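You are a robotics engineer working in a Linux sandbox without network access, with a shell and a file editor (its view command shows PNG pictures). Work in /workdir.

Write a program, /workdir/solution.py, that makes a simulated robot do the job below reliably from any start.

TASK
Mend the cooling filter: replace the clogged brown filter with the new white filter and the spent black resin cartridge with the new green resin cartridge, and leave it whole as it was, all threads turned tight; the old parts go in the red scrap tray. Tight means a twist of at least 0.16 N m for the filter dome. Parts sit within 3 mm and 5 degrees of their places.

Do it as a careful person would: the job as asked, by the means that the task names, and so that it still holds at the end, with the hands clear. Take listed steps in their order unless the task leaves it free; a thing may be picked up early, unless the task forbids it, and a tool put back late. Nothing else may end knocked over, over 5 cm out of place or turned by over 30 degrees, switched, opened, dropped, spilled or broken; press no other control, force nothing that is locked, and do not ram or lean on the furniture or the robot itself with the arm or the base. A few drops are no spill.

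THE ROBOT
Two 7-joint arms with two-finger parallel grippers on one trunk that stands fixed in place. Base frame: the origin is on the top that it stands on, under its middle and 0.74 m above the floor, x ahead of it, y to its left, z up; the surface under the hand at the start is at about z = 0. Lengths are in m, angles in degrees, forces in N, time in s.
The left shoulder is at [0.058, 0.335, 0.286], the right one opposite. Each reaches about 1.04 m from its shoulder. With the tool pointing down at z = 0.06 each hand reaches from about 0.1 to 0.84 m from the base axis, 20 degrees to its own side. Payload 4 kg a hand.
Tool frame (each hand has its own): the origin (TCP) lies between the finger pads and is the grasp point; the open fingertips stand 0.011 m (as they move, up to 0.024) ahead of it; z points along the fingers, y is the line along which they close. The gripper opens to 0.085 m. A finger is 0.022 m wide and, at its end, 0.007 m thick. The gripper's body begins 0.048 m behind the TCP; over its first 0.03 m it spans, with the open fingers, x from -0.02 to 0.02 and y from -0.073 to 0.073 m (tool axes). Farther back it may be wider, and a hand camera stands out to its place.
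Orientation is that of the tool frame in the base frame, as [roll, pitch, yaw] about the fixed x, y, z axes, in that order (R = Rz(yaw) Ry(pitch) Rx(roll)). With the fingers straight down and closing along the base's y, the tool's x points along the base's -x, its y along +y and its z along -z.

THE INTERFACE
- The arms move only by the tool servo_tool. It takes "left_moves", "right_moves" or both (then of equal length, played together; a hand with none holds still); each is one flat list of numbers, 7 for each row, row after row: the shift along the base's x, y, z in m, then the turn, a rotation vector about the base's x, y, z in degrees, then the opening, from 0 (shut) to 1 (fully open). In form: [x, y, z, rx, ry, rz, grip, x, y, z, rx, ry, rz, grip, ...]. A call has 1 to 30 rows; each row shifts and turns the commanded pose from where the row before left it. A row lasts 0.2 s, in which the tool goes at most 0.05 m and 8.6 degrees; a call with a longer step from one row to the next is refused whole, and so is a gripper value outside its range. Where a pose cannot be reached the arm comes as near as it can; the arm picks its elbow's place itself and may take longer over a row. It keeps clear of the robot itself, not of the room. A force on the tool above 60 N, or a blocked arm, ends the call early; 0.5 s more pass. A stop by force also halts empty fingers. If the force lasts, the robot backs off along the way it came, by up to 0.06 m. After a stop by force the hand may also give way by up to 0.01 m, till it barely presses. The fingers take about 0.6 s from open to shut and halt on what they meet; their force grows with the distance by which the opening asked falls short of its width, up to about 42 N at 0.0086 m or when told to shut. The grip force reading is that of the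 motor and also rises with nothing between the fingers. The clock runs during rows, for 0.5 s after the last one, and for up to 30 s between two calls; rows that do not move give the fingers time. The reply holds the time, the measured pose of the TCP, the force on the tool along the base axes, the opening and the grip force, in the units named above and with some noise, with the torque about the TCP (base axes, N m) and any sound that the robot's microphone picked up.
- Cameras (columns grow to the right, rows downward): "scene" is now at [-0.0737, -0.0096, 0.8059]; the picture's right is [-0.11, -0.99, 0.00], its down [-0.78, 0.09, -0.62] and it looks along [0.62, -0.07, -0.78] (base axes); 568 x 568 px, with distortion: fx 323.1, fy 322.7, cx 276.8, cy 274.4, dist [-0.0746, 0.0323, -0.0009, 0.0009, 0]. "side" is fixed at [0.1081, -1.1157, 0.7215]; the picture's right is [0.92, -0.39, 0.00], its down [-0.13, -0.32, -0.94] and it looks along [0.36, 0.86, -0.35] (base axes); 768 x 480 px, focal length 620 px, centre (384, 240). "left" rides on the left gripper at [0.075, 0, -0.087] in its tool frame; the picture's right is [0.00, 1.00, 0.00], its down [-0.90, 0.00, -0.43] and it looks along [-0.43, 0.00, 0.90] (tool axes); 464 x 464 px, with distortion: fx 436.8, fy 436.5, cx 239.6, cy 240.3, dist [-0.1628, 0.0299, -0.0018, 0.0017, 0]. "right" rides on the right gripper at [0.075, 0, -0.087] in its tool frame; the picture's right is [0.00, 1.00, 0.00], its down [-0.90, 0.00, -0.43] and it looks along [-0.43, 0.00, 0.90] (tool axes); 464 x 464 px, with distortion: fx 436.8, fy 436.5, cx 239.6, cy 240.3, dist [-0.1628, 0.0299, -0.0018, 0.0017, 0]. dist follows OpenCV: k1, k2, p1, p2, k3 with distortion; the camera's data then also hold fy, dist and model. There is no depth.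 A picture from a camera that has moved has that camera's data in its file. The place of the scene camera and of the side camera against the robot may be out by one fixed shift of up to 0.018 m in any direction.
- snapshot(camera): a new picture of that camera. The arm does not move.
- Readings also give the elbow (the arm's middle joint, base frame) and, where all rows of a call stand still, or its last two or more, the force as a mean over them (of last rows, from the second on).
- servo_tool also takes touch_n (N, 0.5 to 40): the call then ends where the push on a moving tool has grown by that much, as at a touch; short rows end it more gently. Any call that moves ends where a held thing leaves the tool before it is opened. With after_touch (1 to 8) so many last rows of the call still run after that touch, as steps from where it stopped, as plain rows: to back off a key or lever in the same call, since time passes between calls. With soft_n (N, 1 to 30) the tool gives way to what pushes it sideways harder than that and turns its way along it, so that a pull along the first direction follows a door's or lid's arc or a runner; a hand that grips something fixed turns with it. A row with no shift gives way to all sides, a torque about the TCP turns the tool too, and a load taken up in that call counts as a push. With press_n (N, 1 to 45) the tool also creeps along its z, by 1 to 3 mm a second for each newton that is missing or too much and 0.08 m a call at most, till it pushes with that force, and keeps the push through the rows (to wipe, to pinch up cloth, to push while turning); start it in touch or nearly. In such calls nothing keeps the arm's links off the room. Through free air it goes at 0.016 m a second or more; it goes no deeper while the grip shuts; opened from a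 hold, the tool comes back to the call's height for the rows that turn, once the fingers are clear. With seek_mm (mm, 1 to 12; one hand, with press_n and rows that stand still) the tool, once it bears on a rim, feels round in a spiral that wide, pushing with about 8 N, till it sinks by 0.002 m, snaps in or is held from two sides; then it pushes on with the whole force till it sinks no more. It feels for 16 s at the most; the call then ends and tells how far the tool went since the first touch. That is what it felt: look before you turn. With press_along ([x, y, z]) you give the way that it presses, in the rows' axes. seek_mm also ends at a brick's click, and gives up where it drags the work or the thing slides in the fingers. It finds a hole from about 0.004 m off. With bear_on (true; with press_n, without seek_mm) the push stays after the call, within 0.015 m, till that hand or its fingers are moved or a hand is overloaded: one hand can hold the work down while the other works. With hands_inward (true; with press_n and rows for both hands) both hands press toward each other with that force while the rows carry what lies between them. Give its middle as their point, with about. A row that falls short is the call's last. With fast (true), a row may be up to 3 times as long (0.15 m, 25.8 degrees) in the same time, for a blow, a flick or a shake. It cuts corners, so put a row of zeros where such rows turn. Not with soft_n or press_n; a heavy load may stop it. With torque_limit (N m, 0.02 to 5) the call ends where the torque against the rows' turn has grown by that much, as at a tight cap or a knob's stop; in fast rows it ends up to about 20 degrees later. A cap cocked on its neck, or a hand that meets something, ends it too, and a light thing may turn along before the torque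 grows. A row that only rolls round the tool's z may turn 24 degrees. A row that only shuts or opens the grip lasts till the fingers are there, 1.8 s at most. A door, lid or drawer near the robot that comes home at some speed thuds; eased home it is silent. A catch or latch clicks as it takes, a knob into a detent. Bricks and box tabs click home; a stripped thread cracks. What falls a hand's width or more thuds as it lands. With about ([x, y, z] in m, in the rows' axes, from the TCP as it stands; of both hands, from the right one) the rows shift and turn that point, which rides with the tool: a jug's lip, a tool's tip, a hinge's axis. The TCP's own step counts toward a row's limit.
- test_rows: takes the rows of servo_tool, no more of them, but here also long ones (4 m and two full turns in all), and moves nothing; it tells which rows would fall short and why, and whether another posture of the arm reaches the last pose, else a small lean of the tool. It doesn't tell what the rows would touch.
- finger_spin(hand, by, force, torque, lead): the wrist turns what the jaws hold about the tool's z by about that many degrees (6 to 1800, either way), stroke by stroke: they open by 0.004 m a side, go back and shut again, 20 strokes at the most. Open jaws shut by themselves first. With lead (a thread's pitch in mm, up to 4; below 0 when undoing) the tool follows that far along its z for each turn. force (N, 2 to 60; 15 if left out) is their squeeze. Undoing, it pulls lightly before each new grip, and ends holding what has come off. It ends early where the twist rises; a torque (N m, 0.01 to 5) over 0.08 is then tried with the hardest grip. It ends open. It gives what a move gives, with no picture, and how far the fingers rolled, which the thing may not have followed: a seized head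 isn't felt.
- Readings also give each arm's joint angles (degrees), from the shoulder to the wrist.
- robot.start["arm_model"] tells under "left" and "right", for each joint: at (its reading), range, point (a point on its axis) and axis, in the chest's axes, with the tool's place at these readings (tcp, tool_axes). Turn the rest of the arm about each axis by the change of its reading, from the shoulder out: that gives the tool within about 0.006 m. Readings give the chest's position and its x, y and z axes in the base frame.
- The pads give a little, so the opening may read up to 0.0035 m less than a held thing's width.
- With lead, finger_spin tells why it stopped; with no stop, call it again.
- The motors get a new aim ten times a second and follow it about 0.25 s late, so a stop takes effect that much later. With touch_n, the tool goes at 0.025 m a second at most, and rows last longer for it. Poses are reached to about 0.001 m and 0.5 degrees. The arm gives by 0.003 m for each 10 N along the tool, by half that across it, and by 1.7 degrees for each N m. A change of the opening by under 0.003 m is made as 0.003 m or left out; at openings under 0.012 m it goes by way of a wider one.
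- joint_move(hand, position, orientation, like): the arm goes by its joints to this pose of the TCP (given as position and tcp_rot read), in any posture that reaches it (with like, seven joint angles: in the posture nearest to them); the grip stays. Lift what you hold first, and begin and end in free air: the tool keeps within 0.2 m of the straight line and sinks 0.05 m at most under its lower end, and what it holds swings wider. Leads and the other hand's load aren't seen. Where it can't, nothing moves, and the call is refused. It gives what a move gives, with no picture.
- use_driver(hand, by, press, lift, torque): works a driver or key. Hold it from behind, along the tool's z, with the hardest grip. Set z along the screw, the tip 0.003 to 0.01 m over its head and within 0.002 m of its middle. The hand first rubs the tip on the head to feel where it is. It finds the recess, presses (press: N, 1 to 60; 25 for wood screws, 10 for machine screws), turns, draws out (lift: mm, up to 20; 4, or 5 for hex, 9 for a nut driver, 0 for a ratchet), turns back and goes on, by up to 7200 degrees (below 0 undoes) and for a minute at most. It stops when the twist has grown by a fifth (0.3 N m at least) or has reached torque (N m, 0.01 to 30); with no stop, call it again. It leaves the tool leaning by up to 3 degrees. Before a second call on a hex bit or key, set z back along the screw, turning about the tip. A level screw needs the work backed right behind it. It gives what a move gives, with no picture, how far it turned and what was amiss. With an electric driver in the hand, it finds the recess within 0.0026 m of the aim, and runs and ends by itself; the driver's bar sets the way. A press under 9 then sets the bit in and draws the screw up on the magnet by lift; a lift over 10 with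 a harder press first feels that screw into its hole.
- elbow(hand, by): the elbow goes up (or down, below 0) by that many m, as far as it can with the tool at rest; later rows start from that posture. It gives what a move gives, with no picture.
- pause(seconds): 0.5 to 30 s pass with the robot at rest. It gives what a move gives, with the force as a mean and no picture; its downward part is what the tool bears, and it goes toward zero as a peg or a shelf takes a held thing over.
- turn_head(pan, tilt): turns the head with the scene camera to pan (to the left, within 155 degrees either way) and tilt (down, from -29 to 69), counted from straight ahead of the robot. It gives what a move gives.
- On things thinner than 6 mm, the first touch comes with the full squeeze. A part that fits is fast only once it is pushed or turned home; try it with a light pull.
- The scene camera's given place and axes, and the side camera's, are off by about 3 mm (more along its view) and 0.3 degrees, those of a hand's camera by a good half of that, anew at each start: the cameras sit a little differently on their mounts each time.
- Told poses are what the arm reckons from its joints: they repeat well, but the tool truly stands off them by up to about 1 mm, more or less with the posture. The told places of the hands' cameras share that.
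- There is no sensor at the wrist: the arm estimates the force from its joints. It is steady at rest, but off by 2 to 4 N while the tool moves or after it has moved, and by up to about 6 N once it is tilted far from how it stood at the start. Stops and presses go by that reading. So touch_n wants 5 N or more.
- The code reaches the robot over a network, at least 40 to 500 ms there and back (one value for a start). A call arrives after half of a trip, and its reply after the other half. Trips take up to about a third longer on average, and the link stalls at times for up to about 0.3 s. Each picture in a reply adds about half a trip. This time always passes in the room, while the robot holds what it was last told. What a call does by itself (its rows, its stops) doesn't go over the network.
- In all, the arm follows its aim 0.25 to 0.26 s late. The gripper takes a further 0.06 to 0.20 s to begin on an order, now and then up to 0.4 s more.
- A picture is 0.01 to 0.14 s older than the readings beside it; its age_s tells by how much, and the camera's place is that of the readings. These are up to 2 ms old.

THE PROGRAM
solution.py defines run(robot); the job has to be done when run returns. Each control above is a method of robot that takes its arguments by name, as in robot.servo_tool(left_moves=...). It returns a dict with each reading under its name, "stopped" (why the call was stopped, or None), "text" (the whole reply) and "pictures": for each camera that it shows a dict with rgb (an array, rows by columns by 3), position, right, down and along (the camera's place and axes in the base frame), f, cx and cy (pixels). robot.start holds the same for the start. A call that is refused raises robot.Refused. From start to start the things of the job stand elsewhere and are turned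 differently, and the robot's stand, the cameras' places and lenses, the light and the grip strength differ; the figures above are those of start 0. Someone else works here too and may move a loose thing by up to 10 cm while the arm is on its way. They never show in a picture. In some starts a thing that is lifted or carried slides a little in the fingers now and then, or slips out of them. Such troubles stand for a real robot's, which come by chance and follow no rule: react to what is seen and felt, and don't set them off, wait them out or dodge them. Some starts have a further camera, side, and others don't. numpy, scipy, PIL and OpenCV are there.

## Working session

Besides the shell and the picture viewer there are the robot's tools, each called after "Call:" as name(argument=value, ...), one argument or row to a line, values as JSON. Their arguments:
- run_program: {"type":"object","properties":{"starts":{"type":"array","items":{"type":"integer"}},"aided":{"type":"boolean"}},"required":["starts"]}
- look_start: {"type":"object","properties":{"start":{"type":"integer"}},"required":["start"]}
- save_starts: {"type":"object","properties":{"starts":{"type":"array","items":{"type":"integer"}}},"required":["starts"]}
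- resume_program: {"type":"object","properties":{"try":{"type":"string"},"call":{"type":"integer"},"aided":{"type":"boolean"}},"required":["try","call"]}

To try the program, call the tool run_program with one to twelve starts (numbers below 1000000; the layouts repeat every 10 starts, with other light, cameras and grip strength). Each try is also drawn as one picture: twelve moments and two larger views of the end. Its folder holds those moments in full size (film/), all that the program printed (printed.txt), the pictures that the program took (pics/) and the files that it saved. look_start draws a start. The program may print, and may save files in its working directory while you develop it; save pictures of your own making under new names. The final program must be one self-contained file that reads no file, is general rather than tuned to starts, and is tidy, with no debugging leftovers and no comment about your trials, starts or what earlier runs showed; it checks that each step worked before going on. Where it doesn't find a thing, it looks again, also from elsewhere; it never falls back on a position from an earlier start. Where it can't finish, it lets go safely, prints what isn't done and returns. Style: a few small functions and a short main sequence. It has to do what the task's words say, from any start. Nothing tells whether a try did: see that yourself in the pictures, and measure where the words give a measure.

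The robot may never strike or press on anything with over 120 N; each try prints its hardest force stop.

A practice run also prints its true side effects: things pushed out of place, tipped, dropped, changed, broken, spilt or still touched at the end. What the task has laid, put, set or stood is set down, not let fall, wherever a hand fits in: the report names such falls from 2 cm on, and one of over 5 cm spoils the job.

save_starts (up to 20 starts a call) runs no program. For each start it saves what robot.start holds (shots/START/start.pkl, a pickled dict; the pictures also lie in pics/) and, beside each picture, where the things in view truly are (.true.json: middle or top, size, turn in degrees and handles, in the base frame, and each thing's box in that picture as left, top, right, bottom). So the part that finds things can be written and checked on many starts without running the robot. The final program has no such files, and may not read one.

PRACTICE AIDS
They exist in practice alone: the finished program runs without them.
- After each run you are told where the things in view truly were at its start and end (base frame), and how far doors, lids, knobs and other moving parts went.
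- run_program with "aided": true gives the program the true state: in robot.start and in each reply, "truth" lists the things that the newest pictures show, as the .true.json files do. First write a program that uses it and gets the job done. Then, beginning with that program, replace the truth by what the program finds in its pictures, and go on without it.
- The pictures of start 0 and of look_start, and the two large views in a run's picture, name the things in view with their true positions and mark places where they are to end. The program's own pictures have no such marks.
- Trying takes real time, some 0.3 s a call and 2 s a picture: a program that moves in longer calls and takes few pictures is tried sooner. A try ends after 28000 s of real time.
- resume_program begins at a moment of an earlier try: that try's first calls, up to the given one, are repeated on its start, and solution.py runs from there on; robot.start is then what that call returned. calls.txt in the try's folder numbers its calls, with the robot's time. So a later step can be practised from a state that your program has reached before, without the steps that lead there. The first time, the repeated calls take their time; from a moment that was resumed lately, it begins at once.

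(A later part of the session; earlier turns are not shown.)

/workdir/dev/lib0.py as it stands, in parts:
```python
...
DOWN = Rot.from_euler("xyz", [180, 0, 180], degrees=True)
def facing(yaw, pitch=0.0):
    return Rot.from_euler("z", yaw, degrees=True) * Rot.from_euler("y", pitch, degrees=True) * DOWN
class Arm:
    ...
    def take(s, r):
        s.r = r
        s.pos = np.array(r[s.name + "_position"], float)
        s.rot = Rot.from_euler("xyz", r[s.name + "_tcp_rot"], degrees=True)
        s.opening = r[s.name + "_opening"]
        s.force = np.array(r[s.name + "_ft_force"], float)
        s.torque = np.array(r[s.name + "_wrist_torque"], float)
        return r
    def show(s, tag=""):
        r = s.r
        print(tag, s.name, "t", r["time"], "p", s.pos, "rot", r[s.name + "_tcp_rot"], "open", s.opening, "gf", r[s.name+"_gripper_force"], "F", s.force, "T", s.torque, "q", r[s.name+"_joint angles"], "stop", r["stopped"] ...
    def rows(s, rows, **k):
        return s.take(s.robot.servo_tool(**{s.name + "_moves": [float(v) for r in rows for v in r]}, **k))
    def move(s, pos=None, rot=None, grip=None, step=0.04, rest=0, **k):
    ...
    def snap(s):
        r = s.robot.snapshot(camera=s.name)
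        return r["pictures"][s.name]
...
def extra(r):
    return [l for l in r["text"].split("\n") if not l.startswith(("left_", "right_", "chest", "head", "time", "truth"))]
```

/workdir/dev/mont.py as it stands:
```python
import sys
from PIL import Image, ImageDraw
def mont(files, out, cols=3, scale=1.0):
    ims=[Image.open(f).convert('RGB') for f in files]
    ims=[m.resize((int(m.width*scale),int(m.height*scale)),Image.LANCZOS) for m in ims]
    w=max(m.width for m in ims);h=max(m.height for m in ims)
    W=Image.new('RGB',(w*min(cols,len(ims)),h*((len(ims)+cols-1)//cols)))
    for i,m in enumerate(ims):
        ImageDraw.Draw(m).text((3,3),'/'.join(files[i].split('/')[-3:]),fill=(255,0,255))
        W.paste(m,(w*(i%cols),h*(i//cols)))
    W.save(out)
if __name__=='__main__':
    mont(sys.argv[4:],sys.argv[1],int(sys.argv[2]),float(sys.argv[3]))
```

Call:
run_program(
  starts=[0,1,2],
  aided=true,
)

```text
start 0: the program ran to its end; ended at 28 s after 23 calls; force stops 0; side effects: cf dome1 is still touched; cf guard is still touched; picture: runs/004_start0/film.png
truly, at the start (base frame, m): cooling filter block middle [0.486, -0.047, 0.074], turned 112.0 degrees; new white filter middle [0.466, -0.336, 0.047], turned 68.0 degrees; new green resin cartridge middle [0.493, -0.269, 0.047], turned 68.0 degrees; filter dome middle [0.501, -0.105, 0.095], turned 112.0 degrees; filter dome middle [0.455, 0.006, 0.095], turned 112.0 degrees; yellow locking bar middle [0.478, -0.05, 0.148], turned 112.0 degrees; clogged brown filter middle [0.501, -0.105, 0.081], turned 112.0 degrees; spent black resin cartridge middle [0.455, 0.006, 0.081], turned 112.0 degrees; red scrap tray top [0.516, 0.221, 0.004], turned 91.0 degrees; red scrap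 tray middle [0.516, 0.221, 0.018], turned 91.0 degrees; spares tray middle [0.48, -0.302, 0.007], turned 68.0 degrees; cooling filter leaflet middle [0.17, -0.056, 0.133], turned 87.0 degrees
truly, at the end (base frame, m): cooling filter block middle [0.486, -0.047, 0.074], turned 112.0 degrees; new white filter middle [0.466, -0.336, 0.047], turned 68.0 degrees; new green resin cartridge middle [0.493, -0.269, 0.047], turned 68.0 degrees; filter dome middle [0.501, -0.106, 0.095], turned 112.0 degrees; filter dome middle [0.455, 0.005, 0.095], turned 112.0 degrees; yellow locking bar middle [0.479, -0.051, 0.163], turned 112.0 degrees; clogged brown filter middle [0.501, -0.106, 0.081], turned 112.0 degrees; spent black resin cartridge middle [0.455, 0.005, 0.081], turned 112.0 degrees; red scrap tray middle [0.516, 0.221, 0.018], turned 91.0 degrees; cooling filter leaflet middle [0.17, -0.056, 0.133], turned 87.0 degrees; spares tray middle [0.48, -0.302, 0.007], turned 68.0 degrees
f 41.7 F [-0.6  2.4 -0.6] T [-0.09  0.24  0.06] q [2.0, 47.1, -59.2, 86.2, 41.9, 70.3, 134.8] stop None
press left t 19.9 p [0.4546 0.011  0.0873] rot [-180.0, -69.9, -85.0] open 0.0496 gf 41.5 F [-5.1  4.6 20. ] T [ 0.43  0.16 -0.15] q [-38.1, 90.5, -68.4, 117.9, 34.4, 3.4, 67.7] stop None
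["left joints allow a turn about the tool's z of: [150.0, -350.0]"]
lift right t 21.1 p [ 0.4777 -0.0494  0.1673] rot [179.8, 0.4, -158.1] open 0.024 gf 42.0 F [-0.4  3.3 -4.6] T [-0.09  0.21  0.05] q [2.0, 47.1, -59.1, 86.1, 41.9, 70.3, 134.8] stop None
     L [0.4546 0.011  0.0873] [-5.2  4.5 19.8] ["right joints allow a turn about the tool's z of: [360.0, -50.0]"]
lift right t 22.2 p [ 0.4778 -0.0494  0.1673] rot [179.8, 0.4, -158.1] open 0.024 gf 42.1 F [ 0.4  4.1 -8.2] T [-0.1   0.16  0.04] q [2.0, 47.1, -59.1, 86.1, 41.9, 70.4, 134.9] stop None
     L [0.4546 0.011  0.0873] [-5.2  4.5 20. ] ["right joints allow a turn about the tool's z of: [360.0, -50.0]"]
lift right t 23.4 p [ 0.4778 -0.0494  0.1673] rot [179.8, 0.4, -158.1] open 0.024 gf 41.6 F [  1.3   5.  -12.1] T [-0.07  0.14  0.05] q [2.0, 47.1, -59.1, 86.1, 41.8, 70.4, 134.9] stop None
     L [0.4546 0.011  0.0873] [-5.1  4.5 20. ] ["right joints allow a turn about the tool's z of: [360.0, -50.0]"]
lift right t 24.5 p [ 0.4778 -0.0494  0.1673] rot [179.8, 0.3, -158.1] open 0.024 gf 41.9 F [  2.1   5.9 -15.7] T [-0.04  0.13  0.04] q [2.0, 47.1, -59.1, 86.0, 41.8, 70.4, 134.9] stop None
     L [0.4546 0.0109 0.0873] [-5.4  4.2 19.9] ["right joints allow a turn about the tool's z of: [360.0, -50.0]"]
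lift right t 25.7 p [ 0.4778 -0.0494  0.1673] rot [179.8, 0.3, -158.1] open 0.024 gf 42.1 F [  3.    6.7 -19.6] T [-0.06  0.1   0.02] q [2.0, 47.2, -59.1, 86.0, 41.8, 70.5, 134.9] stop None
     L [0.4546 0.0109 0.0873] [-5.1  4.4 20.1] ["right joints allow a turn about the tool's z of: [360.0, -50.0]"]
lift right t 26.8 p [ 0.4778 -0.0494  0.1673] rot [179.7, 0.2, -158.1] open 0.024 gf 41.6 F [  3.9   7.6 -23.3] T [-0.04  0.07  0.04] q [2.0, 47.2, -59.1, 85.9, 41.7, 70.5, 135.0] stop None
     L [0.4546 0.0109 0.0873] [-5.   4.2 20. ] ["right joints allow a turn about the tool's z of: [360.0, -50.0]"]
lift right t 28.0 p [ 0.4787 -0.0502  0.1823] rot [179.8, 0.4, -158.1] open 0.024 gf 41.4 F [-0.7  2.8  0.5] T [-0.29 -0.08  0.15] q [1.7, 46.1, -59.8, 84.8, 40.9, 72.2, 135.7] stop None
     L [0.4546 0.0107 0.0872] [-5.1  3.7 19.2] ["right joints allow a turn about the tool's z of: [360.0, -50.0]", 'heard: pop']

start 1: the program ran to its end; ended at 37 s after 24 calls; force stops 0; side effects: cf dome1 is still touched; cf guard is still touched; picture: runs/004_start1/film.png
truly, at the start (base frame, m): cooling filter block middle [0.508, 0.051, 0.074], turned 65.0 degrees; new white filter middle [0.491, -0.268, 0.047], turned 110.0 degrees; new green resin cartridge middle [0.467, -0.2, 0.047], turned 110.0 degrees; filter dome middle [0.475, 0.0, 0.095], turned 65.0 degrees; filter dome middle [0.527, 0.108, 0.095], turned 65.0 degrees; yellow locking bar middle [0.501, 0.054, 0.148], turned 65.0 degrees; clogged brown filter middle [0.475, 0.0, 0.081], turned 65.0 degrees; spent black resin cartridge middle [0.527, 0.108, 0.081], turned 65.0 degrees; red scrap tray top [0.488, 0.308, 0.004], turned 80.0 degrees; red scrap tray middle [0.488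, 0.308, 0.018], turned 80.0 degrees; spares tray middle [0.479, -0.234, 0.007], turned 110.0 degrees; cooling filter leaflet middle [0.178, -0.02, 0.133], turned 90.0 degrees
truly, at the end (base frame, m): cooling filter block middle [0.508, 0.051, 0.074], turned 65.0 degrees; new white filter middle [0.491, -0.268, 0.047], turned 110.0 degrees; new green resin cartridge middle [0.467, -0.2, 0.047], turned 110.0 degrees; filter dome middle [0.475, 0.0, 0.095], turned 65.0 degrees; filter dome middle [0.527, 0.108, 0.095], turned 65.0 degrees; yellow locking bar middle [0.502, 0.054, 0.164], turned 65.0 degrees; clogged brown filter middle [0.475, 0.0, 0.081], turned 65.0 degrees; spent black resin cartridge middle [0.527, 0.108, 0.081], turned 65.0 degrees; red scrap tray middle [0.488, 0.308, 0.018], turned 80.0 degrees; cooling filter leaflet middle [0.178, -0.02, 0.133], turned 90.0 degrees; spares tray middle [0.479, -0.234, 0.007], turned 110.0 degrees
op None
["left joints allow a turn about the tool's z of: [100.0, -320.0]"]
lift right t 25.8 p [0.4995 0.0549 0.1656] rot [-180.0, 0.1, 155.1] open 0.024 gf 37.6 F [ 2.2  0.1 -6.8] T [ 0.08  0.06 -0.25] q [26.4, 47.8, -31.5, 66.7, 24.1, 71.7, 98.3] stop None
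     L [0.5287 0.1126 0.0872] [ 0.5  2.6 20.2] ["right joints allow a turn about the tool's z of: [320.0, -90.0]"]
lift right t 27.1 p [0.4995 0.0549 0.1656] rot [-180.0, 0.1, 155.1] open 0.024 gf 37.7 F [  2.6   0.7 -12.8] T [ 0.1   0.07 -0.25] q [26.3, 47.7, -31.5, 66.7, 24.1, 71.7, 98.3] stop None
     L [0.5287 0.1126 0.0872] [ 0.3  2.6 20.3] ["right joints allow a turn about the tool's z of: [320.0, -90.0]"]
lift right t 28.5 p [0.4995 0.0549 0.1656] rot [-180.0, 0.1, 155.1] open 0.024 gf 37.7 F [  3.    1.1 -16.6] T [ 0.1   0.04 -0.24] q [26.3, 47.8, -31.5, 66.7, 24.1, 71.7, 98.3] stop None
     L [0.5287 0.1126 0.0872] [ 0.6  2.7 20.4] ["right joints allow a turn about the tool's z of: [310.0, -90.0]"]
lift right t 29.9 p [0.4995 0.0549 0.1656] rot [-180.0, 0.1, 155.1] open 0.024 gf 38.2 F [  3.7   1.6 -19.8] T [ 0.15  0.02 -0.26] q [26.3, 47.8, -31.5, 66.7, 24.1, 71.7, 98.4] stop None
     L [0.5287 0.1126 0.0872] [ 0.7  2.7 20.4] ["right joints allow a turn about the tool's z of: [310.0, -90.0]"]
lift right t 31.2 p [0.4995 0.0549 0.1656] rot [-180.0, 0.0, 155.1] open 0.024 gf 38.0 F [  4.5   2.4 -22.9] T [ 0.18  0.   -0.24] q [26.3, 47.8, -31.5, 66.7, 24.1, 71.7, 98.4] stop None
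     L [0.5287 0.1126 0.0871] [ 0.7  2.7 20.4] ["right joints allow a turn about the tool's z of: [310.0, -90.0]"]
lift right t 32.6 p [0.4996 0.0549 0.1656] rot [-180.0, 0.0, 155.1] open 0.024 gf 37.1 F [  5.2   3.3 -25.7] T [ 0.19 -0.05 -0.24] q [26.3, 47.8, -31.5, 66.6, 24.1, 71.8, 98.4] stop None
     L [0.5287 0.1126 0.0871] [ 0.5  2.9 20.5] ["right joints allow a turn about the tool's z of: [310.0, -90.0]"]
lift right t 33.9 p [0.4996 0.0549 0.1657] rot [-179.9, -0.1, 155.1] open 0.024 gf 37.6 F [  6.2   4.  -26.9] T [ 0.21 -0.06 -0.24] q [26.3, 47.9, -31.5, 66.5, 24.0, 72.0, 98.5] stop None
     L [0.5287 0.1126 0.0871] [ 0.6  2.7 20.6] ["right joints allow a turn about the tool's z of: [310.0, -90.0]"]
lift right t 35.5 p [0.5003 0.0552 0.1816] rot [179.9, 0.1, 155.1] open 0.024 gf 38.1 F [ 1.1 -1.   0.7] T [ 0.18 -0.01 -0.08] q [26.4, 47.0, -31.8, 65.1, 23.7, 73.8, 98.8] stop None
     L [0.5287 0.1126 0.0871] [ 0.9  2.3 20.2] ["right joints allow a turn about the tool's z of: [310.0, -90.0]", 'heard: pop']

start 2: the program ran to its end; ended at 33 s after 21 calls; force stops 0; side effects: cf dome1 is still touched; cf guard is still touched; picture: runs/004_start2/film.png
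truly, at the start (base frame, m): cooling filter block middle [0.481, -0.067, 0.074], turned 56.0 degrees; new white filter middle [0.438, -0.368, 0.047], turned 96.0 degrees; new green resin cartridge middle [0.43, -0.296, 0.047], turned 96.0 degrees; filter dome middle [0.441, -0.112, 0.095], turned 56.0 degrees; filter dome middle [0.507, -0.012, 0.095], turned 56.0 degrees; yellow locking bar middle [0.474, -0.062, 0.148], turned 56.0 degrees; clogged brown filter middle [0.441, -0.112, 0.081], turned 56.0 degrees; spent black resin cartridge middle [0.507, -0.012, 0.081], turned 56.0 degrees; red scrap tray top [0.503, 0.22, 0.004], turned 112.0 degrees; spares tray middle [0.434, -0.332, 0.007], turned 96.0 degrees; red scrap tray middle [0.503, 0.22, 0.018], turned 112.0 degrees; cooling filter leaflet middle [0.176, -0.028, 0.133], turned 93.0 degrees
truly, at the end (base frame, m): cooling filter block middle [0.481, -0.067, 0.074], turned 56.0 degrees; new white filter middle [0.438, -0.368, 0.047], turned 96.0 degrees; new green resin cartridge middle [0.43, -0.296, 0.047], turned 96.0 degrees; filter dome middle [0.441, -0.112, 0.095], turned 56.0 degrees; filter dome middle [0.507, -0.012, 0.095], turned 56.0 degrees; yellow locking bar middle [0.475, -0.062, 0.159], turned 57.0 degrees; clogged brown filter middle [0.441, -0.112, 0.081], turned 56.0 degrees; spent black resin cartridge middle [0.507, -0.012, 0.081], turned 56.0 degrees; red scrap tray top [0.503, 0.22, 0.004], turned 112.0 degrees; red scrap tray middle [0.503, 0.22, 0.018], turned 112.0 degrees; cooling filter leaflet middle [0.176, -0.028, 0.133], turned 93.0 degrees; spares tray middle [0.434, -0.332, 0.007], turned 96.0 degrees
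eft joints allow a turn about the tool's z of: [110.0, -320.0]"]
L4 left t 17.1 p [ 0.509  -0.0067  0.0876] rot [179.2, -69.6, -109.1] open 0.0493 gf 49.0 F [-1.9 -2.5  0.4] T [ 0.71 -0.4   0.45] q [-26.0, 98.6, -83.9, 80.5, 27.4, 54.2, 84.0] stop None
 right t 19.9 p [ 0.4743 -0.0616  0.1655] rot [179.9, 0.1, 145.9] open 0.0432 gf 0.1 F [ 1.3 -1.7  2. ] T [ 0.21  0.02 -0.1 ] q [2.9, 43.5, -53.0, 88.1, 36.9, 66.9, 82.8] stop None
["right joints allow a turn about the tool's z of: [340.0, -110.0]"]
closed right t 21.9 p [ 0.4731 -0.0622  0.1662] rot [-179.8, -0.2, 145.4] open 0.024 gf 48.9 F [-1.5 -2.4  2.8] T [-0.02  0.04 -0.05] q [2.9, 43.5, -53.0, 87.9, 36.4, 67.3, 82.7] stop None
press left t 24.7 p [ 0.509  -0.0067  0.0875] rot [179.4, -69.7, -109.2] open 0.0493 gf 48.9 F [-5.  -0.3 20.7] T [ 1.   -0.3   0.53] q [-26.1, 98.6, -83.8, 80.6, 27.2, 54.1, 84.2] stop None
["left joints allow a turn about the tool's z of: [110.0, -320.0]"]
lift right t 26.1 p [ 0.4731 -0.0622  0.1662] rot [-179.9, -0.2, 145.4] open 0.024 gf 48.4 F [-2.4 -1.3  0.4] T [-0.04  0.01 -0.09] q [2.8, 43.6, -53.0, 87.9, 36.4, 67.3, 82.7] stop None
     L [ 0.509  -0.0067  0.0875] [-5.1 -0.4 20.9] ["right joints allow a turn about the tool's z of: [340.0, -110.0]"]
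lift right t 27.6 p [ 0.4731 -0.0622  0.1662] rot [-179.9, -0.2, 145.4] open 0.024 gf 48.9 F [-2.3 -0.7 -4.4] T [-0.01  0.01 -0.09] q [2.8, 43.6, -53.0, 87.9, 36.4, 67.3, 82.7] stop None
     L [ 0.509  -0.0067  0.0875] [-5.1 -0.3 21. ] ["right joints allow a turn about the tool's z of: [340.0, -110.0]"]
lift right t 29.0 p [ 0.4731 -0.0622  0.1662] rot [-179.9, -0.2, 145.4] open 0.024 gf 49.3 F [ -2.4  -0.1 -10. ] T [ 0.   -0.01 -0.09] q [2.8, 43.6, -53.0, 87.9, 36.4, 67.3, 82.8] stop None
     L [ 0.509  -0.0067  0.0875] [-5.2 -0.1 21.1] ["right joints allow a turn about the tool's z of: [340.0, -110.0]"]
lift right t 30.4 p [ 0.4731 -0.0622  0.1662] rot [-179.9, -0.3, 145.4] open 0.024 gf 48.6 F [ -2.3   0.5 -15.7] T [ 0.   -0.01 -0.08] q [2.8, 43.6, -53.0, 87.9, 36.3, 67.3, 82.8] stop None
     L [ 0.509  -0.0068  0.0875] [-5.2 -0.5 21.2] ["right joints allow a turn about the tool's z of: [340.0, -110.0]"]
lift right t 31.8 p [ 0.4743 -0.0626  0.1778] rot [179.9, -0.1, 145.4] open 0.024 gf 48.8 F [-3.3 -3.1 -2.2] T [ 0.06  0.16 -0.23] q [2.6, 42.7, -53.5, 87.0, 35.8, 68.5, 83.3] stop None
     L [ 0.509  -0.0068  0.0874] [-4.9 -0.5 19.3] ["right joints allow a turn about the tool's z of: [340.0, -110.0]", 'heard: pop']
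```

```bash
cd /workdir; cat runs/004_start0/calls.txt | tr '\n' ';'; grep '^L[0-4]' runs/004_start*/printed.txt | cut -c1-250; python3 dev/mont.py tmp/a.png 3 1 $(ls runs/004_start0/pics/*left.png | tail -n +2) runs/004_start1/pics/0[1-9]*scene.png runs/004_start2/pics/0[1-9]*scene.png runs/004_start0/pics/0[1-9]*scene.png
```

```text
1 2.8 s servo_tool;2 8.1 s servo_tool;3 9.5 s servo_tool;4 9.5 s snapshot;5 11.4 s servo_tool;6 11.5 s snapshot;7 13.2 s servo_tool;8 14.8 s servo_tool;9 16.6 s servo_tool;10 18.1 s servo_tool;11 18.2 s snapshot;12 18.3 s snapshot;13 19.9 s servo_tool;14 21.1 s servo_tool;15 22.2 s servo_tool;16 23.4 s servo_tool;17 24.5 s servo_tool;18 25.7 s servo_tool;19 26.8 s servo_tool;20 28.0 s servo_tool;21 28.1 s snapshot;22 28.4 s snapshot;23 28.4 s snapshot;runs/004_start0/printed.txt:L0 left t 2.8 p [0.447  0.0991 0.2401] rot [-179.7, 0.1, 94.9] open 0.0852 gf 0.0 F [-0.7 -1.  -0.5] T [ 0.35 -0.21 -0.11] q [-7.2, 69.9, -111.1, 89.1, 68.6, 110.0, 175.5] stop None
runs/004_start0/printed.txt:L1 left t 8.1 p [0.447  0.0997 0.1683] rot [179.6, -70.4, -85.0] open 0.0852 gf 0.1 F [ 0.   1.  -0.4] T [ 0.19 -0.15 -0.44] q [-53.7, 85.6, -80.1, 120.4, 29.2, 20.3, 66.9] stop None
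runs/004_start0/printed.txt:L2 left t 9.5 p [0.4493 0.0705 0.1083] rot [-180.0, -70.0, -84.9] open 0.0852 gf 0.1 F [-2.3  0.6  0.1] T [0.28 0.04 0.13] q [-48.4, 90.2, -72.4, 119.8, 33.7, 12.7, 69.2] stop None
runs/004_start0/printed.txt:L3 left t 13.2 p [0.4555 0.0107 0.0874] rot [179.9, -69.9, -84.9] open 0.0852 gf 0.0 F [-0.9  2.   0.1] T [ 0.13 -0.14 -0.2 ] q [-38.0, 90.4, -68.4, 117.9, 34.3, 3.3, 67.6] stop None
runs/004_start0/printed.txt:L4 left t 14.8 p [0.4545 0.0109 0.0874] rot [179.9, -69.9, -85.0] open 0.0496 gf 41.9 F [-3.2  2.5  0.8] T [ 0.17 -0.04 -0.12] q [-38.1, 90.4, -68.4, 117.9, 34.3, 3.4, 67.7] stop None
runs/004_start1/printed.txt:L0 left t 3.5 p [0.5028 0.1985 0.2801] rot [179.9, 0.1, 110.8] open 0.0851 gf 0.1 F [-0.6  0.8  0.7] T [-0.03  0.01 -0.04] q [-18.0, 69.4, -116.5, 82.2, 70.9, 117.5, 175.3] stop None
runs/004_start1/printed.txt:L1 left t 8.8 p [0.5592 0.1969 0.1698] rot [-179.5, -70.1, -110.4] open 0.0851 gf 0.1 F [1.3 1.9 0.3] T [-0.17 -0.1  -0.29] q [-39.7, 88.5, -82.4, 65.8, 14.9, 82.4, 94.1] stop None
runs/004_start1/printed.txt:L2 left t 10.0 p [0.5482 0.17   0.1088] rot [179.2, -69.9, -109.2] open 0.0851 gf 0.0 F [ 1.6  2.2 -0.3] T [-0.28 -0.16 -0.25] q [-38.7, 93.1, -79.3, 69.1, 17.3, 76.4, 96.8] stop None
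runs/004_start1/printed.txt:L3 left t 15.7 p [0.5279 0.1126 0.0869] rot [-179.7, -70.1, -110.4] open 0.0851 gf 0.0 F [1.1 3.1 0.9] T [-0.02 -0.11 -0.04] q [-36.1, 95.4, -78.8, 75.7, 19.3, 67.0, 95.2] stop None
runs/004_start1/printed.txt:L4 left t 17.4 p [0.5287 0.1126 0.0872] rot [-179.6, -70.1, -110.3] open 0.0504 gf 37.7 F [2.8 0.2 0.3] T [-0.14 -0.04 -0.08] q [-36.2, 95.4, -78.8, 75.8, 19.2, 66.8, 95.2] stop None
runs/004_start2/printed.txt:L0 left t 3.3 p [0.5073 0.0891 0.2688] rot [179.6, 0.1, 105.8] open 0.0853 gf 0.1 F [ 0.8  0.3 -0.3] T [-0.02  0.14  0.05] q [-2.4, 71.0, -114.1, 74.1, 77.0, 117.3, 175.3] stop None
runs/004_start2/printed.txt:L1 left t 8.0 p [0.5392 0.0763 0.1701] rot [-179.6, -69.8, -110.1] open 0.0853 gf 0.1 F [-1.  -3.3  0.9] T [ 0.78 -0.33  0.45] q [-32.5, 91.8, -88.7, 75.9, 22.6, 67.2, 83.2] stop None
runs/004_start2/printed.txt:L2 left t 9.2 p [0.53   0.048  0.1086] rot [-179.5, -70.3, -110.9] open 0.0853 gf 0.1 F [-1.7 -2.9  0.8] T [ 0.7  -0.32  0.45] q [-30.0, 97.2, -85.5, 76.2, 25.0, 63.1, 87.0] stop None
runs/004_start2/printed.txt:L3 left t 15.2 p [ 0.5098 -0.0074  0.0877] rot [179.2, -69.6, -109.2] open 0.0853 gf 0.0 F [-1.3 -2.   0.8] T [ 0.7  -0.43  0.46] q [-25.8, 98.6, -83.9, 80.2, 27.3, 54.4, 84.1] stop None
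runs/004_start2/printed.txt:L4 left t 17.1 p [ 0.509  -0.0067  0.0876] rot [179.2, -69.6, -109.1] open 0.0493 gf 49.0 F [-1.9 -2.5  0.4] T [ 0.71 -0.4   0.45] q [-26.0, 98.6, -83.9, 80.5, 27.4, 54.2, 84.0] stop None
```

View /workdir/tmp/a.png

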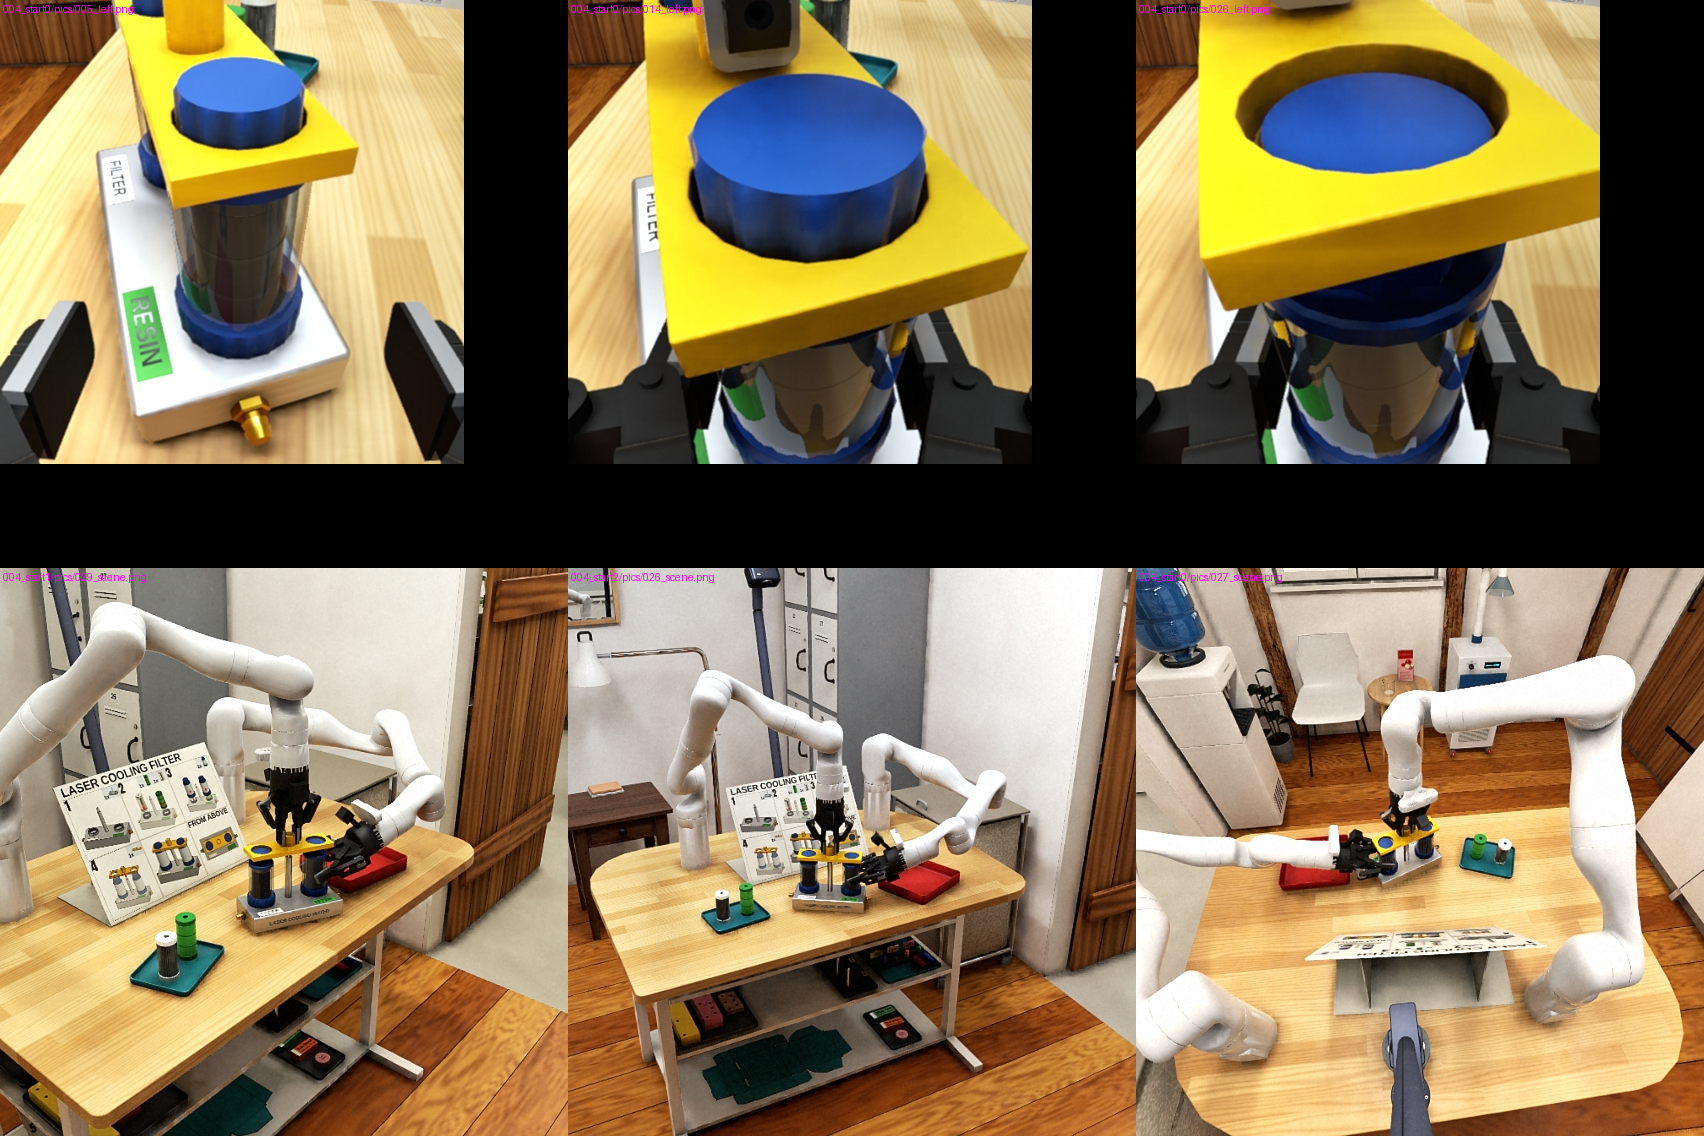

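```bash
cd /workdir; cat > dev/e4.py <<'EOF'
def tr(r, *names):
    for t in r["truth"]:
        if any(n in t["name"] for n in names) and "centre" in t: print("      ", t["name"], t["centre"], t["yaw"], t["tilt"])
def run(robot):
    R, L = Arm(robot, "right"), Arm(robot, "left")
    L.move(grip=1, rest=2); z = L.rot.as_matrix()[:, 2]
    L.move(L.pos - 0.09 * z); L.move(L.pos + [0, 0.05, 0.12]); L.move([0.45, 0.3, 0.3], DOWN); L.show()
    R.take(L.r)
    R.move(R.pos + [0, 0, 0.06]); R.snap()
    R.move([0.33, -0.40, 0.24], facing(0)); R.show()
    R.move([0.33, -0.40, 0.05], rest=2); R.show()
    R.move([0.33, -0.40, 0.02], touch_n=6, step=0.005); R.show("touch"); print(extra(R.r)); R.snap()
    R.move(grip=0.6, rest=2); R.show()
    R.move([0.33, -0.40, 0.22], rest=2); R.snap()
    d = np.array([0.501, -0.1055, 0.151])
    R.move(d + [0, 0, 0.08], facing(0), grip=0.75); R.show(); R.snap()
    R.move(d + [0, 0, -0.002], step=0.02, rest=2); R.show(); R.snap()
    R.move(grip=0, rest=2); R.show("closed"); R.snap()
    for i in range(4):
        R.rows([[0,0,0,0,0,4,0]]*2+[[0]*7]*2); R.show("turn"); print(extra(R.r))
    R.rows([[0,0,0,0,0,-8,0.75]]*0+[[0]*6+[0.75]]*2)
    R.rows([[0,0,0,0,0,-8,0.75]]*4); R.show()
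    for i in range(6):
        r = R.take(robot.finger_spin(hand="right", by=-180, force=30, lead=-3)); R.show("spin"); print(extra(r)); 
        s = robot.snapshot(camera="right"); tr(s, "dome", "block")
        if R.opening < 0.041: break
EOF
cat dev/lib0.py dev/e4.py > solution.py
```

```text
(no output)
```

Call:
resume_program(
  try="004_start0",
  call=20,
  aided=true,
)

```text
start 0: the program ran to its end; ended at 190 s after 37 calls; force stops 0; side effects: cf dome0 is still touched; picture: runs/005_start0/film.png
truly, at the start (base frame, m): cooling filter block middle [0.486, -0.047, 0.074], turned 112.0 degrees; new white filter middle [0.466, -0.336, 0.047], turned 68.0 degrees; new green resin cartridge middle [0.493, -0.269, 0.047], turned 68.0 degrees; filter dome middle [0.501, -0.105, 0.095], turned 112.0 degrees; filter dome middle [0.455, 0.006, 0.095], turned 112.0 degrees; yellow locking bar middle [0.478, -0.05, 0.148], turned 112.0 degrees; clogged brown filter middle [0.501, -0.105, 0.081], turned 112.0 degrees; spent black resin cartridge middle [0.455, 0.006, 0.081], turned 112.0 degrees; red scrap tray top [0.516, 0.221, 0.004], turned 91.0 degrees; red scrap tray middle [0.516, 0.221, 0.018], turned 91.0 degrees; spares tray middle [0.48, -0.302, 0.007], turned 68.0 degrees; cooling filter leaflet middle [0.17, -0.056, 0.133], turned 87.0 degrees
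truly, at the end (base frame, m): cooling filter block middle [0.486, -0.047, 0.074], turned 112.0 degrees; new white filter middle [0.466, -0.336, 0.047], turned 68.0 degrees; new green resin cartridge middle [0.493, -0.269, 0.047], turned 68.0 degrees; filter dome middle [0.501, -0.106, 0.109], turned 146.0 degrees; filter dome middle [0.456, 0.005, 0.095], turned 112.0 degrees; yellow locking bar middle [0.33, -0.4, 0.017], turned 91.0 degrees; clogged brown filter middle [0.501, -0.106, 0.081], turned 112.0 degrees; spent black resin cartridge middle [0.456, 0.005, 0.081], turned 112.0 degrees; red scrap tray top [0.516, 0.221, 0.004], turned 91.0 degrees; spares tray middle [0.48, -0.302, 0.007], turned 68.0 degrees; red scrap tray middle [0.516, 0.221, 0.018], turned 91.0 degrees; cooling filter leaflet middle [0.17, -0.056, 0.133], turned 87.0 degrees
0.2] T [-0.04 -0.02 -0.01] q [-5.2, 47.5, -58.2, 89.3, 42.7, 67.4, 118.3] stop None
spin right t 84.6 p [ 0.501  -0.1051  0.1553] rot [179.9, 0.0, 179.7] open 0.058 gf 0.0 F [ 0.4  0.7 -1.1] T [-0.13  0.18 -0.11] q [-3.8, 45.7, -55.2, 88.4, 39.6, 67.0, 120.6] stop None
['fingers rolled: -180.0', 'strokes: 2']
       cooling filter block [0.486, -0.047, 0.074] 112.0 0
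       filter dome [0.501, -0.106, 0.097] -35.0 0
       filter dome [0.456, 0.005, 0.095] 112.0 0
spin right t 106.1 p [ 0.5009 -0.1054  0.1575] rot [179.8, 0.0, 179.8] open 0.058 gf 0.0 F [ 0.4 -0.2 -1. ] T [-0.13  0.03 -0.16] q [-3.0, 44.4, -52.8, 88.4, 37.4, 66.1, 122.4] stop None
['fingers rolled: -180.0', 'strokes: 2']
       cooling filter block [0.486, -0.047, 0.074] 112.0 0
       filter dome [0.501, -0.106, 0.098] 145.0 0
       filter dome [0.456, 0.005, 0.095] 112.0 0
spin right t 127.7 p [ 0.5017 -0.1052  0.1586] rot [179.9, -0.4, 179.8] open 0.058 gf 0.1 F [1.5 0.6 0.5] T [-0.28  0.33 -0.03] q [-2.1, 43.8, -51.0, 87.8, 35.7, 66.0, 123.9] stop None
['fingers rolled: -180.0', 'strokes: 2']
       cooling filter block [0.486, -0.047, 0.074] 112.0 0
       filter dome [0.501, -0.106, 0.1] -35.0 0
       filter dome [0.456, 0.005, 0.095] 112.0 0
spin right t 149.3 p [ 0.5015 -0.1051  0.1598] rot [-179.4, -0.3, -179.9] open 0.058 gf 0.0 F [-0.8  0.8 -2.7] T [-0.19  0.   -0.03] q [-0.9, 43.2, -49.3, 87.5, 34.9, 66.2, 124.6] stop None
['fingers rolled: -180.0', 'strokes: 2']
       cooling filter block [0.486, -0.047, 0.074] 112.0 0
       filter dome [0.501, -0.106, 0.101] 146.0 0
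       filter dome [0.456, 0.005, 0.095] 112.0 0
spin right t 170.9 p [ 0.5013 -0.1048  0.1612] rot [-179.7, 0.8, -179.6] open 0.058 gf 0.0 F [ 0.8  1.6 -1.2] T [-0.43  0.05 -0.16] q [-0.7, 42.0, -48.3, 88.6, 34.4, 64.5, 125.1] stop None
['fingers rolled: -180.0', 'strokes: 2']
       cooling filter block [0.486, -0.047, 0.074] 112.0 0
       filter dome [0.501, -0.106, 0.103] -34.0 0
       filter dome [0.456, 0.005, 0.095] 112.0 0
spin right t 190.2 p [ 0.5017 -0.1047  0.1682] rot [179.5, 0.7, -179.2] open 0.0392 gf 41.4 F [-0.3  0.  -2.9] T [-0.17  0.04 -0.01] q [-1.2, 41.2, -48.3, 88.3, 33.0, 64.5, 126.7] stop it has come off its thread and is still held
['fingers rolled: -180.0', 'strokes: 2', 'stopped: it has come off its thread and is still held']
       cooling filter block [0.486, -0.047, 0.074] 112.0 0
       filter dome [0.501, -0.106, 0.109] 146.0 0
       filter dome [0.456, 0.005, 0.095] 112.0 0
```

```bash
cd /workdir; cat runs/005_start0/calls.txt | tr '\n' ';'; head -28 runs/005_start0/printed.txt | cut -c1-250; python3 dev/mont.py tmp/a.png 4 1 $(ls runs/005_start0/pics/*right.png | tail -n 12 | sed -n '1,7p;12p')
```

```text
1 2.8 s servo_tool;2 8.1 s servo_tool;3 9.5 s servo_tool;4 9.5 s snapshot;5 11.4 s servo_tool;6 11.5 s snapshot;7 13.2 s servo_tool;8 14.8 s servo_tool;9 16.6 s servo_tool;10 18.1 s servo_tool;11 18.2 s snapshot;12 18.3 s snapshot;13 19.9 s servo_tool;14 21.1 s servo_tool;15 22.2 s servo_tool;16 23.4 s servo_tool;17 24.5 s servo_tool;18 25.7 s servo_tool;19 26.8 s servo_tool;20 28.0 s servo_tool;21 29.6 s servo_tool;22 31.5 s servo_tool;23 32.9 s servo_tool;24 36.5 s servo_tool;25 37.5 s servo_tool;26 37.5 s snapshot;27 40.3 s servo_tool;28 42.2 s servo_tool;29 43.8 s servo_tool;30 43.9 s snapshot;31 45.3 s servo_tool;32 47.2 s servo_tool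;33 47.3 s snapshot;34 49.7 s servo_tool;35 49.8 s snapshot;36 51.8 s servo_tool;37 51.8 s snapshot;38 53.4 s servo_tool;39 53.5 s snapshot;40 54.9 s servo_tool;41 56.2 s servo_tool;42 57.6 s servo_tool;43 58.9 s servo_tool;44 60.7 s servo_tool;45 62.1 s servo_tool;46 84.6 s finger_spin;47 84.7 s snapshot;48 106.1 s finger_spin;49 106.2 s snapshot;50 127.7 s finger_spin;51 127.8 s snapshot;52 149.3 s finger_spin;53 149.4 s snapshot;54 170.9 s finger_spin;55 171.0 s snapshot;56 190.2 s finger_spin;57 190.2 s snapshot; left t 36.5 p [0.4516 0.3003 0.3001] rot [179.7, -0.2, 179.9] open 0.0852 gf 0.0 F [-1.  -0.6 -1.2] T [ 0.32 -0.28 -0.26] q [-42.7, 52.3, -104.7, 91.9, 51.0, 100.7, 122.1] stop None
 right t 40.3 p [ 0.3292 -0.3988  0.24  ] rot [-179.8, -0.2, -179.7] open 0.024 gf 41.6 F [ 0.9 -0.5 -1.2] T [0.03 0.2  0.05] q [-85.0, 28.4, -96.7, 117.5, 30.4, 69.3, 155.8] stop None
 right t 42.2 p [ 0.3298 -0.3995  0.0502] rot [-179.8, -0.2, -179.7] open 0.024 gf 41.3 F [1.  1.5 0. ] T [-0.32  0.19  0.02] q [-54.3, 41.7, -56.7, 135.3, 64.3, 38.4, 127.3] stop None
touch right t 43.8 p [ 0.3296 -0.3993  0.036 ] rot [-179.8, -0.2, -179.7] open 0.024 gf 41.5 F [ 0.5  0.7 -1.2] T [-0.17  0.04 -0.02] q [-52.0, 43.3, -53.5, 135.9, 68.6, 36.5, 123.6] stop stopped in row 5 (right hand): the force on the tool changed b
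["right joints allow a turn about the tool's z of: [360.0, -60.0]", "stopped in row 5 (right hand): the force on the tool changed by as much as was asked; the commanded pose now lies on the row's line, as far along as the tool got"]
 right t 45.3 p [ 0.3306 -0.3993  0.0361] rot [-179.8, -0.2, -179.7] open 0.0508 gf 0.1 F [ 0.7  0.8 -1.8] T [-0.31  0.04 -0.06] q [-52.0, 43.4, -53.5, 135.7, 68.5, 36.6, 123.8] stop None
 right t 49.7 p [ 0.5014 -0.1058  0.2305] rot [-179.9, -0.2, 179.9] open 0.064 gf 0.0 F [-0.1  2.2 -1.2] T [-0.35  0.04 -0.03] q [-5.9, 42.7, -62.1, 81.0, 37.7, 78.7, 122.8] stop None
 right t 51.8 p [ 0.5    -0.1054  0.1492] rot [-179.9, 0.1, 179.7] open 0.064 gf 0.0 F [-0.1  0.6 -1.1] T [-0.19  0.04  0.13] q [-4.8, 47.4, -57.9, 89.1, 42.5, 67.7, 118.2] stop None
closed right t 53.4 p [ 0.5002 -0.1049  0.1532] rot [-179.9, 0.1, 179.8] open 0.04 gf 40.8 F [-1.1  1.4  7.2] T [-0.26  0.13 -0.02] q [-4.8, 47.2, -58.1, 88.6, 42.3, 68.2, 118.5] stop None
turn right t 54.9 p [ 0.5002 -0.105   0.1533] rot [-179.9, 0.1, -172.7] open 0.04 gf 40.6 F [0.1 1.4 6.5] T [-0.12  0.3  -0.25] q [-5.5, 48.0, -59.7, 88.7, 43.6, 69.0, 125.1] stop None
["right joints allow a turn about the tool's z of: [360.0, -60.0]"]
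turn right t 56.2 p [ 0.5002 -0.105   0.1534] rot [-179.9, 0.1, -164.4] open 0.04 gf 40.6 F [-1.6  1.7  7.4] T [-0.26  0.06 -0.3 ] q [-6.1, 48.9, -61.5, 88.7, 45.0, 69.8, 132.3] stop None
["right joints allow a turn about the tool's z of: [360.0, -60.0]"]
turn right t 57.6 p [ 0.5002 -0.105   0.1534] rot [-179.9, 0.1, -156.2] open 0.04 gf 41.3 F [-0.9 -1.5  7.9] T [-0.05  0.08 -0.02] q [-7.0, 50.3, -64.2, 88.7, 47.1, 71.3, 138.9] stop None
["right joints allow a turn about the tool's z of: [360.0, -50.0]"]
turn right t 58.9 p [ 0.5002 -0.1051  0.1535] rot [-179.9, 0.1, -148.3] open 0.04 gf 40.9 F [-1.6 -0.7  6.4] T [-0.26  0.    0.  ] q [-7.5, 51.2, -65.8, 88.7, 48.4, 72.2, 145.9] stop None
["right joints allow a turn about the tool's z of: [360.0, -40.0]"]
 right t 62.1 p [ 0.5004 -0.1059  0.1489] rot [179.8, 0.2, 179.9] open 0.0636 gf 0.1 F [ 0.4  0.3 -0.2] T [-0.04 -0.02 -0.01] q [-5.2, 47.5, -58.2, 89.3, 42.7, 67.4, 118.3] stop None
spin right t 84.6 p [ 0.501  -0.1051  0.1553] rot [179.9, 0.0, 179.7] open 0.058 gf 0.0 F [ 0.4  0.7 -1.1] T [-0.13  0.18 -0.11] q [-3.8, 45.7, -55.2, 88.4, 39.6, 67.0, 120.6] stop None
['fingers rolled: -180.0', 'strokes: 2']
       cooling filter block [0.486, -0.047, 0.074] 112.0 0
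       filter dome [0.501, -0.106, 0.097] -35.0 0
       filter dome [0.456, 0.005, 0.095] 112.0 0
spin right t 106.1 p [ 0.5009 -0.1054  0.1575] rot [179.8, 0.0, 179.8] open 0.058 gf 0.0 F [ 0.4 -0.2 -1. ] T [-0.13  0.03 -0.16] q [-3.0, 44.4, -52.8, 88.4, 37.4, 66.1, 122.4] stop None
['fingers rolled: -180.0', 'strokes: 2']
       cooling filter block [0.486, -0.047, 0.074] 112.0 0
       filter dome [0.501, -0.106, 0.098] 145.0 0
       filter dome [0.456, 0.005, 0.095] 112.0 0
```

View /workdir/tmp/a.png

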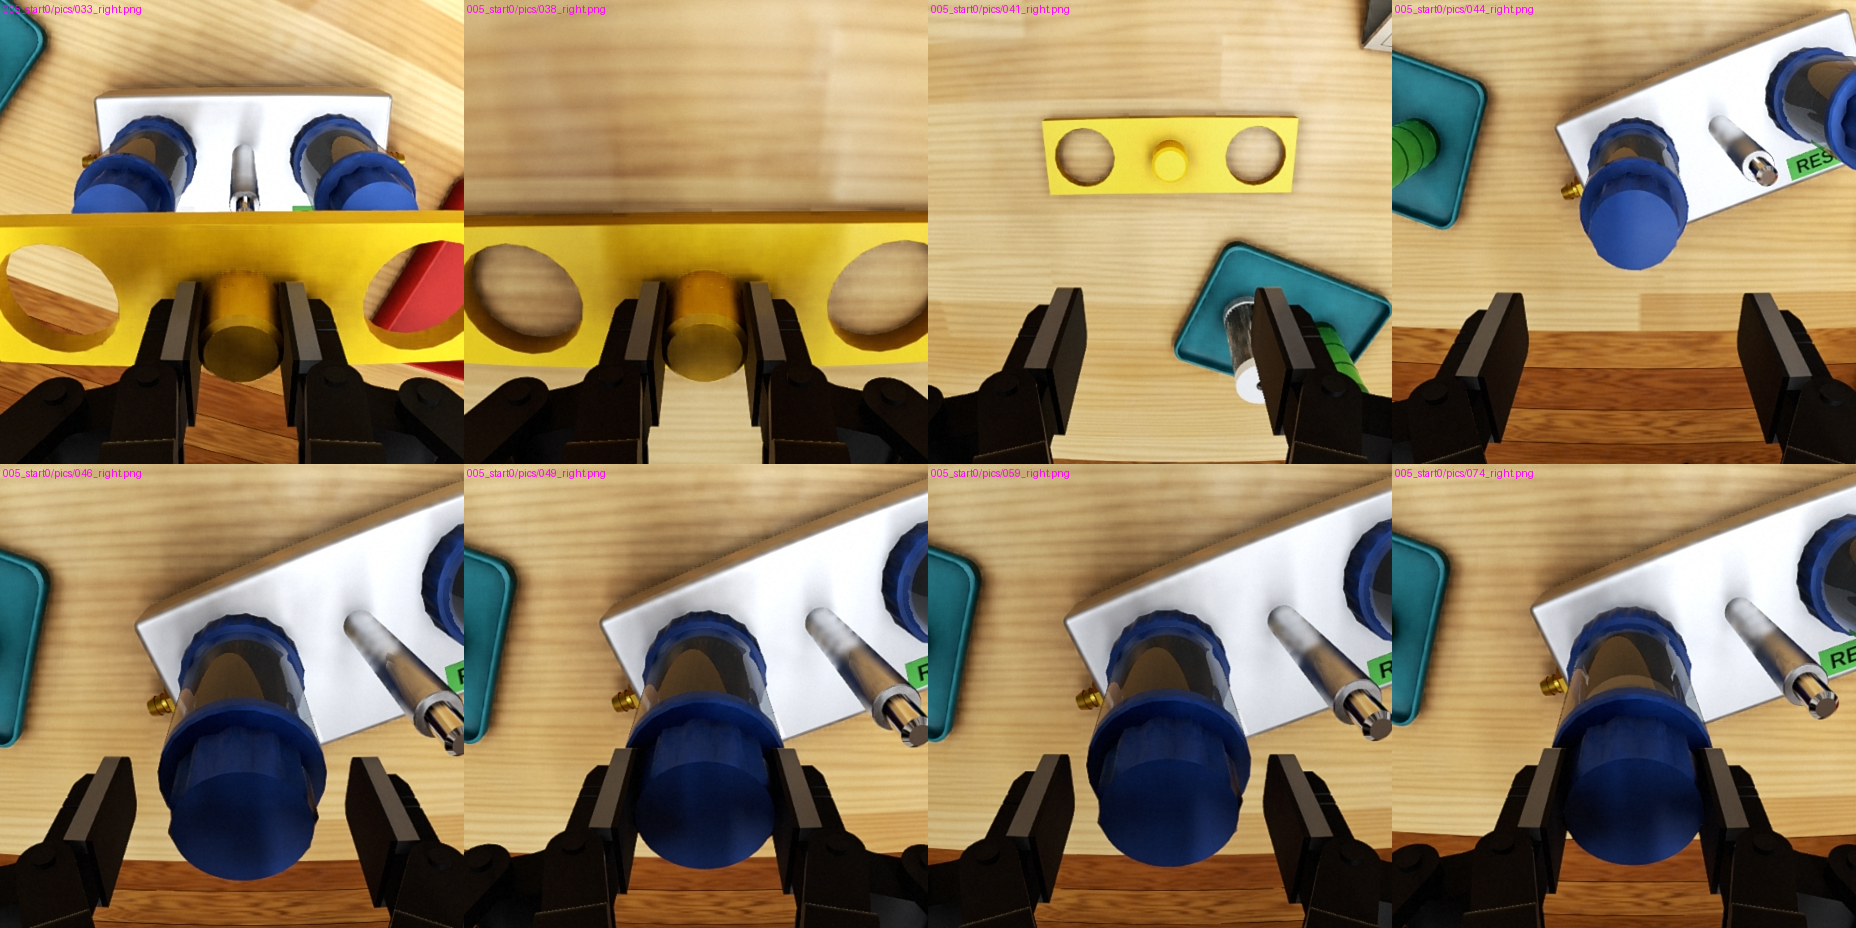

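```bash
cd /workdir; cat >> dev/lib0.py <<'EOF'
def tr(r, *names):
    for t in r["truth"]:
        if any(n in t["name"] for n in names) and "centre" in t: print("      ", t["name"], t["centre"], t["yaw"], t["tilt"])
EOF
cat > dev/e5.py <<'EOF'
def run(robot):
    R, L = Arm(robot, "right"), Arm(robot, "left")
    d = np.array([0.501, -0.1055, 0.0])
    R.move(R.pos + [0, 0, 0.10], step=0.02); R.show(); R.snap()
    R.move([0.58, -0.20, 0.27], facing(0)); R.snap()
    R.move([0.58, -0.20, 0.135], rest=2); R.show()
    R.move([0.58, -0.20, 0.10], touch_n=6, step=0.005); R.show("touch"); print(extra(R.r)); R.snap()
    R.move(grip=0.75, rest=2); R.show()
    R.move([0.58, -0.20, 0.21], rest=2); R.snap()
    R.move(d + [0, 0, 0.21], grip=0.7, rest=2); R.snap()
    R.move(d + [0, 0, 0.118], rest=2, step=0.02); R.show(); R.snap()
    R.move(grip=0, rest=2); R.show("closed"); R.snap()
    for i in range(10):
        R.rows([[0,0,0.002,0,0,0,0],[0]*7,[0]*7]); R.show("lift"); print(extra(R.r)[1:])
        if abs(R.force[2]) < 3 and i > 2: break
    s = robot.snapshot(camera="right"); tr(s, "brown", "block")
    R.move(d + [0, 0, 0.16], rest=2, step=0.02); R.show(); R.snap()
    R.move(d + [0, 0, 0.23], rest=2); R.show(); R.snap()
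    R.move([0.60, -0.38, 0.23], rest=2); R.show(); 
    R.move([0.60, -0.38, 0.10], rest=2); R.show(); 
    R.move([0.60, -0.38, 0.06], touch_n=6, step=0.005); R.show("touch");
    R.move(grip=0.75, rest=2); R.move([0.60, -0.38, 0.2]); R.snap()
    R.move(d + [0.04, 0, 0.20], rest=2, grip=1); R.show(); R.snap()
    R.move(d + [0.02, -0.02, 0.10], rest=2, grip=1); R.show(); R.snap()
    R.move(d + [0.02, -0.02, 0.20], rest=2, grip=1); 
EOF
cat dev/lib0.py dev/e5.py > solution.py
```

```text
(no output)
```

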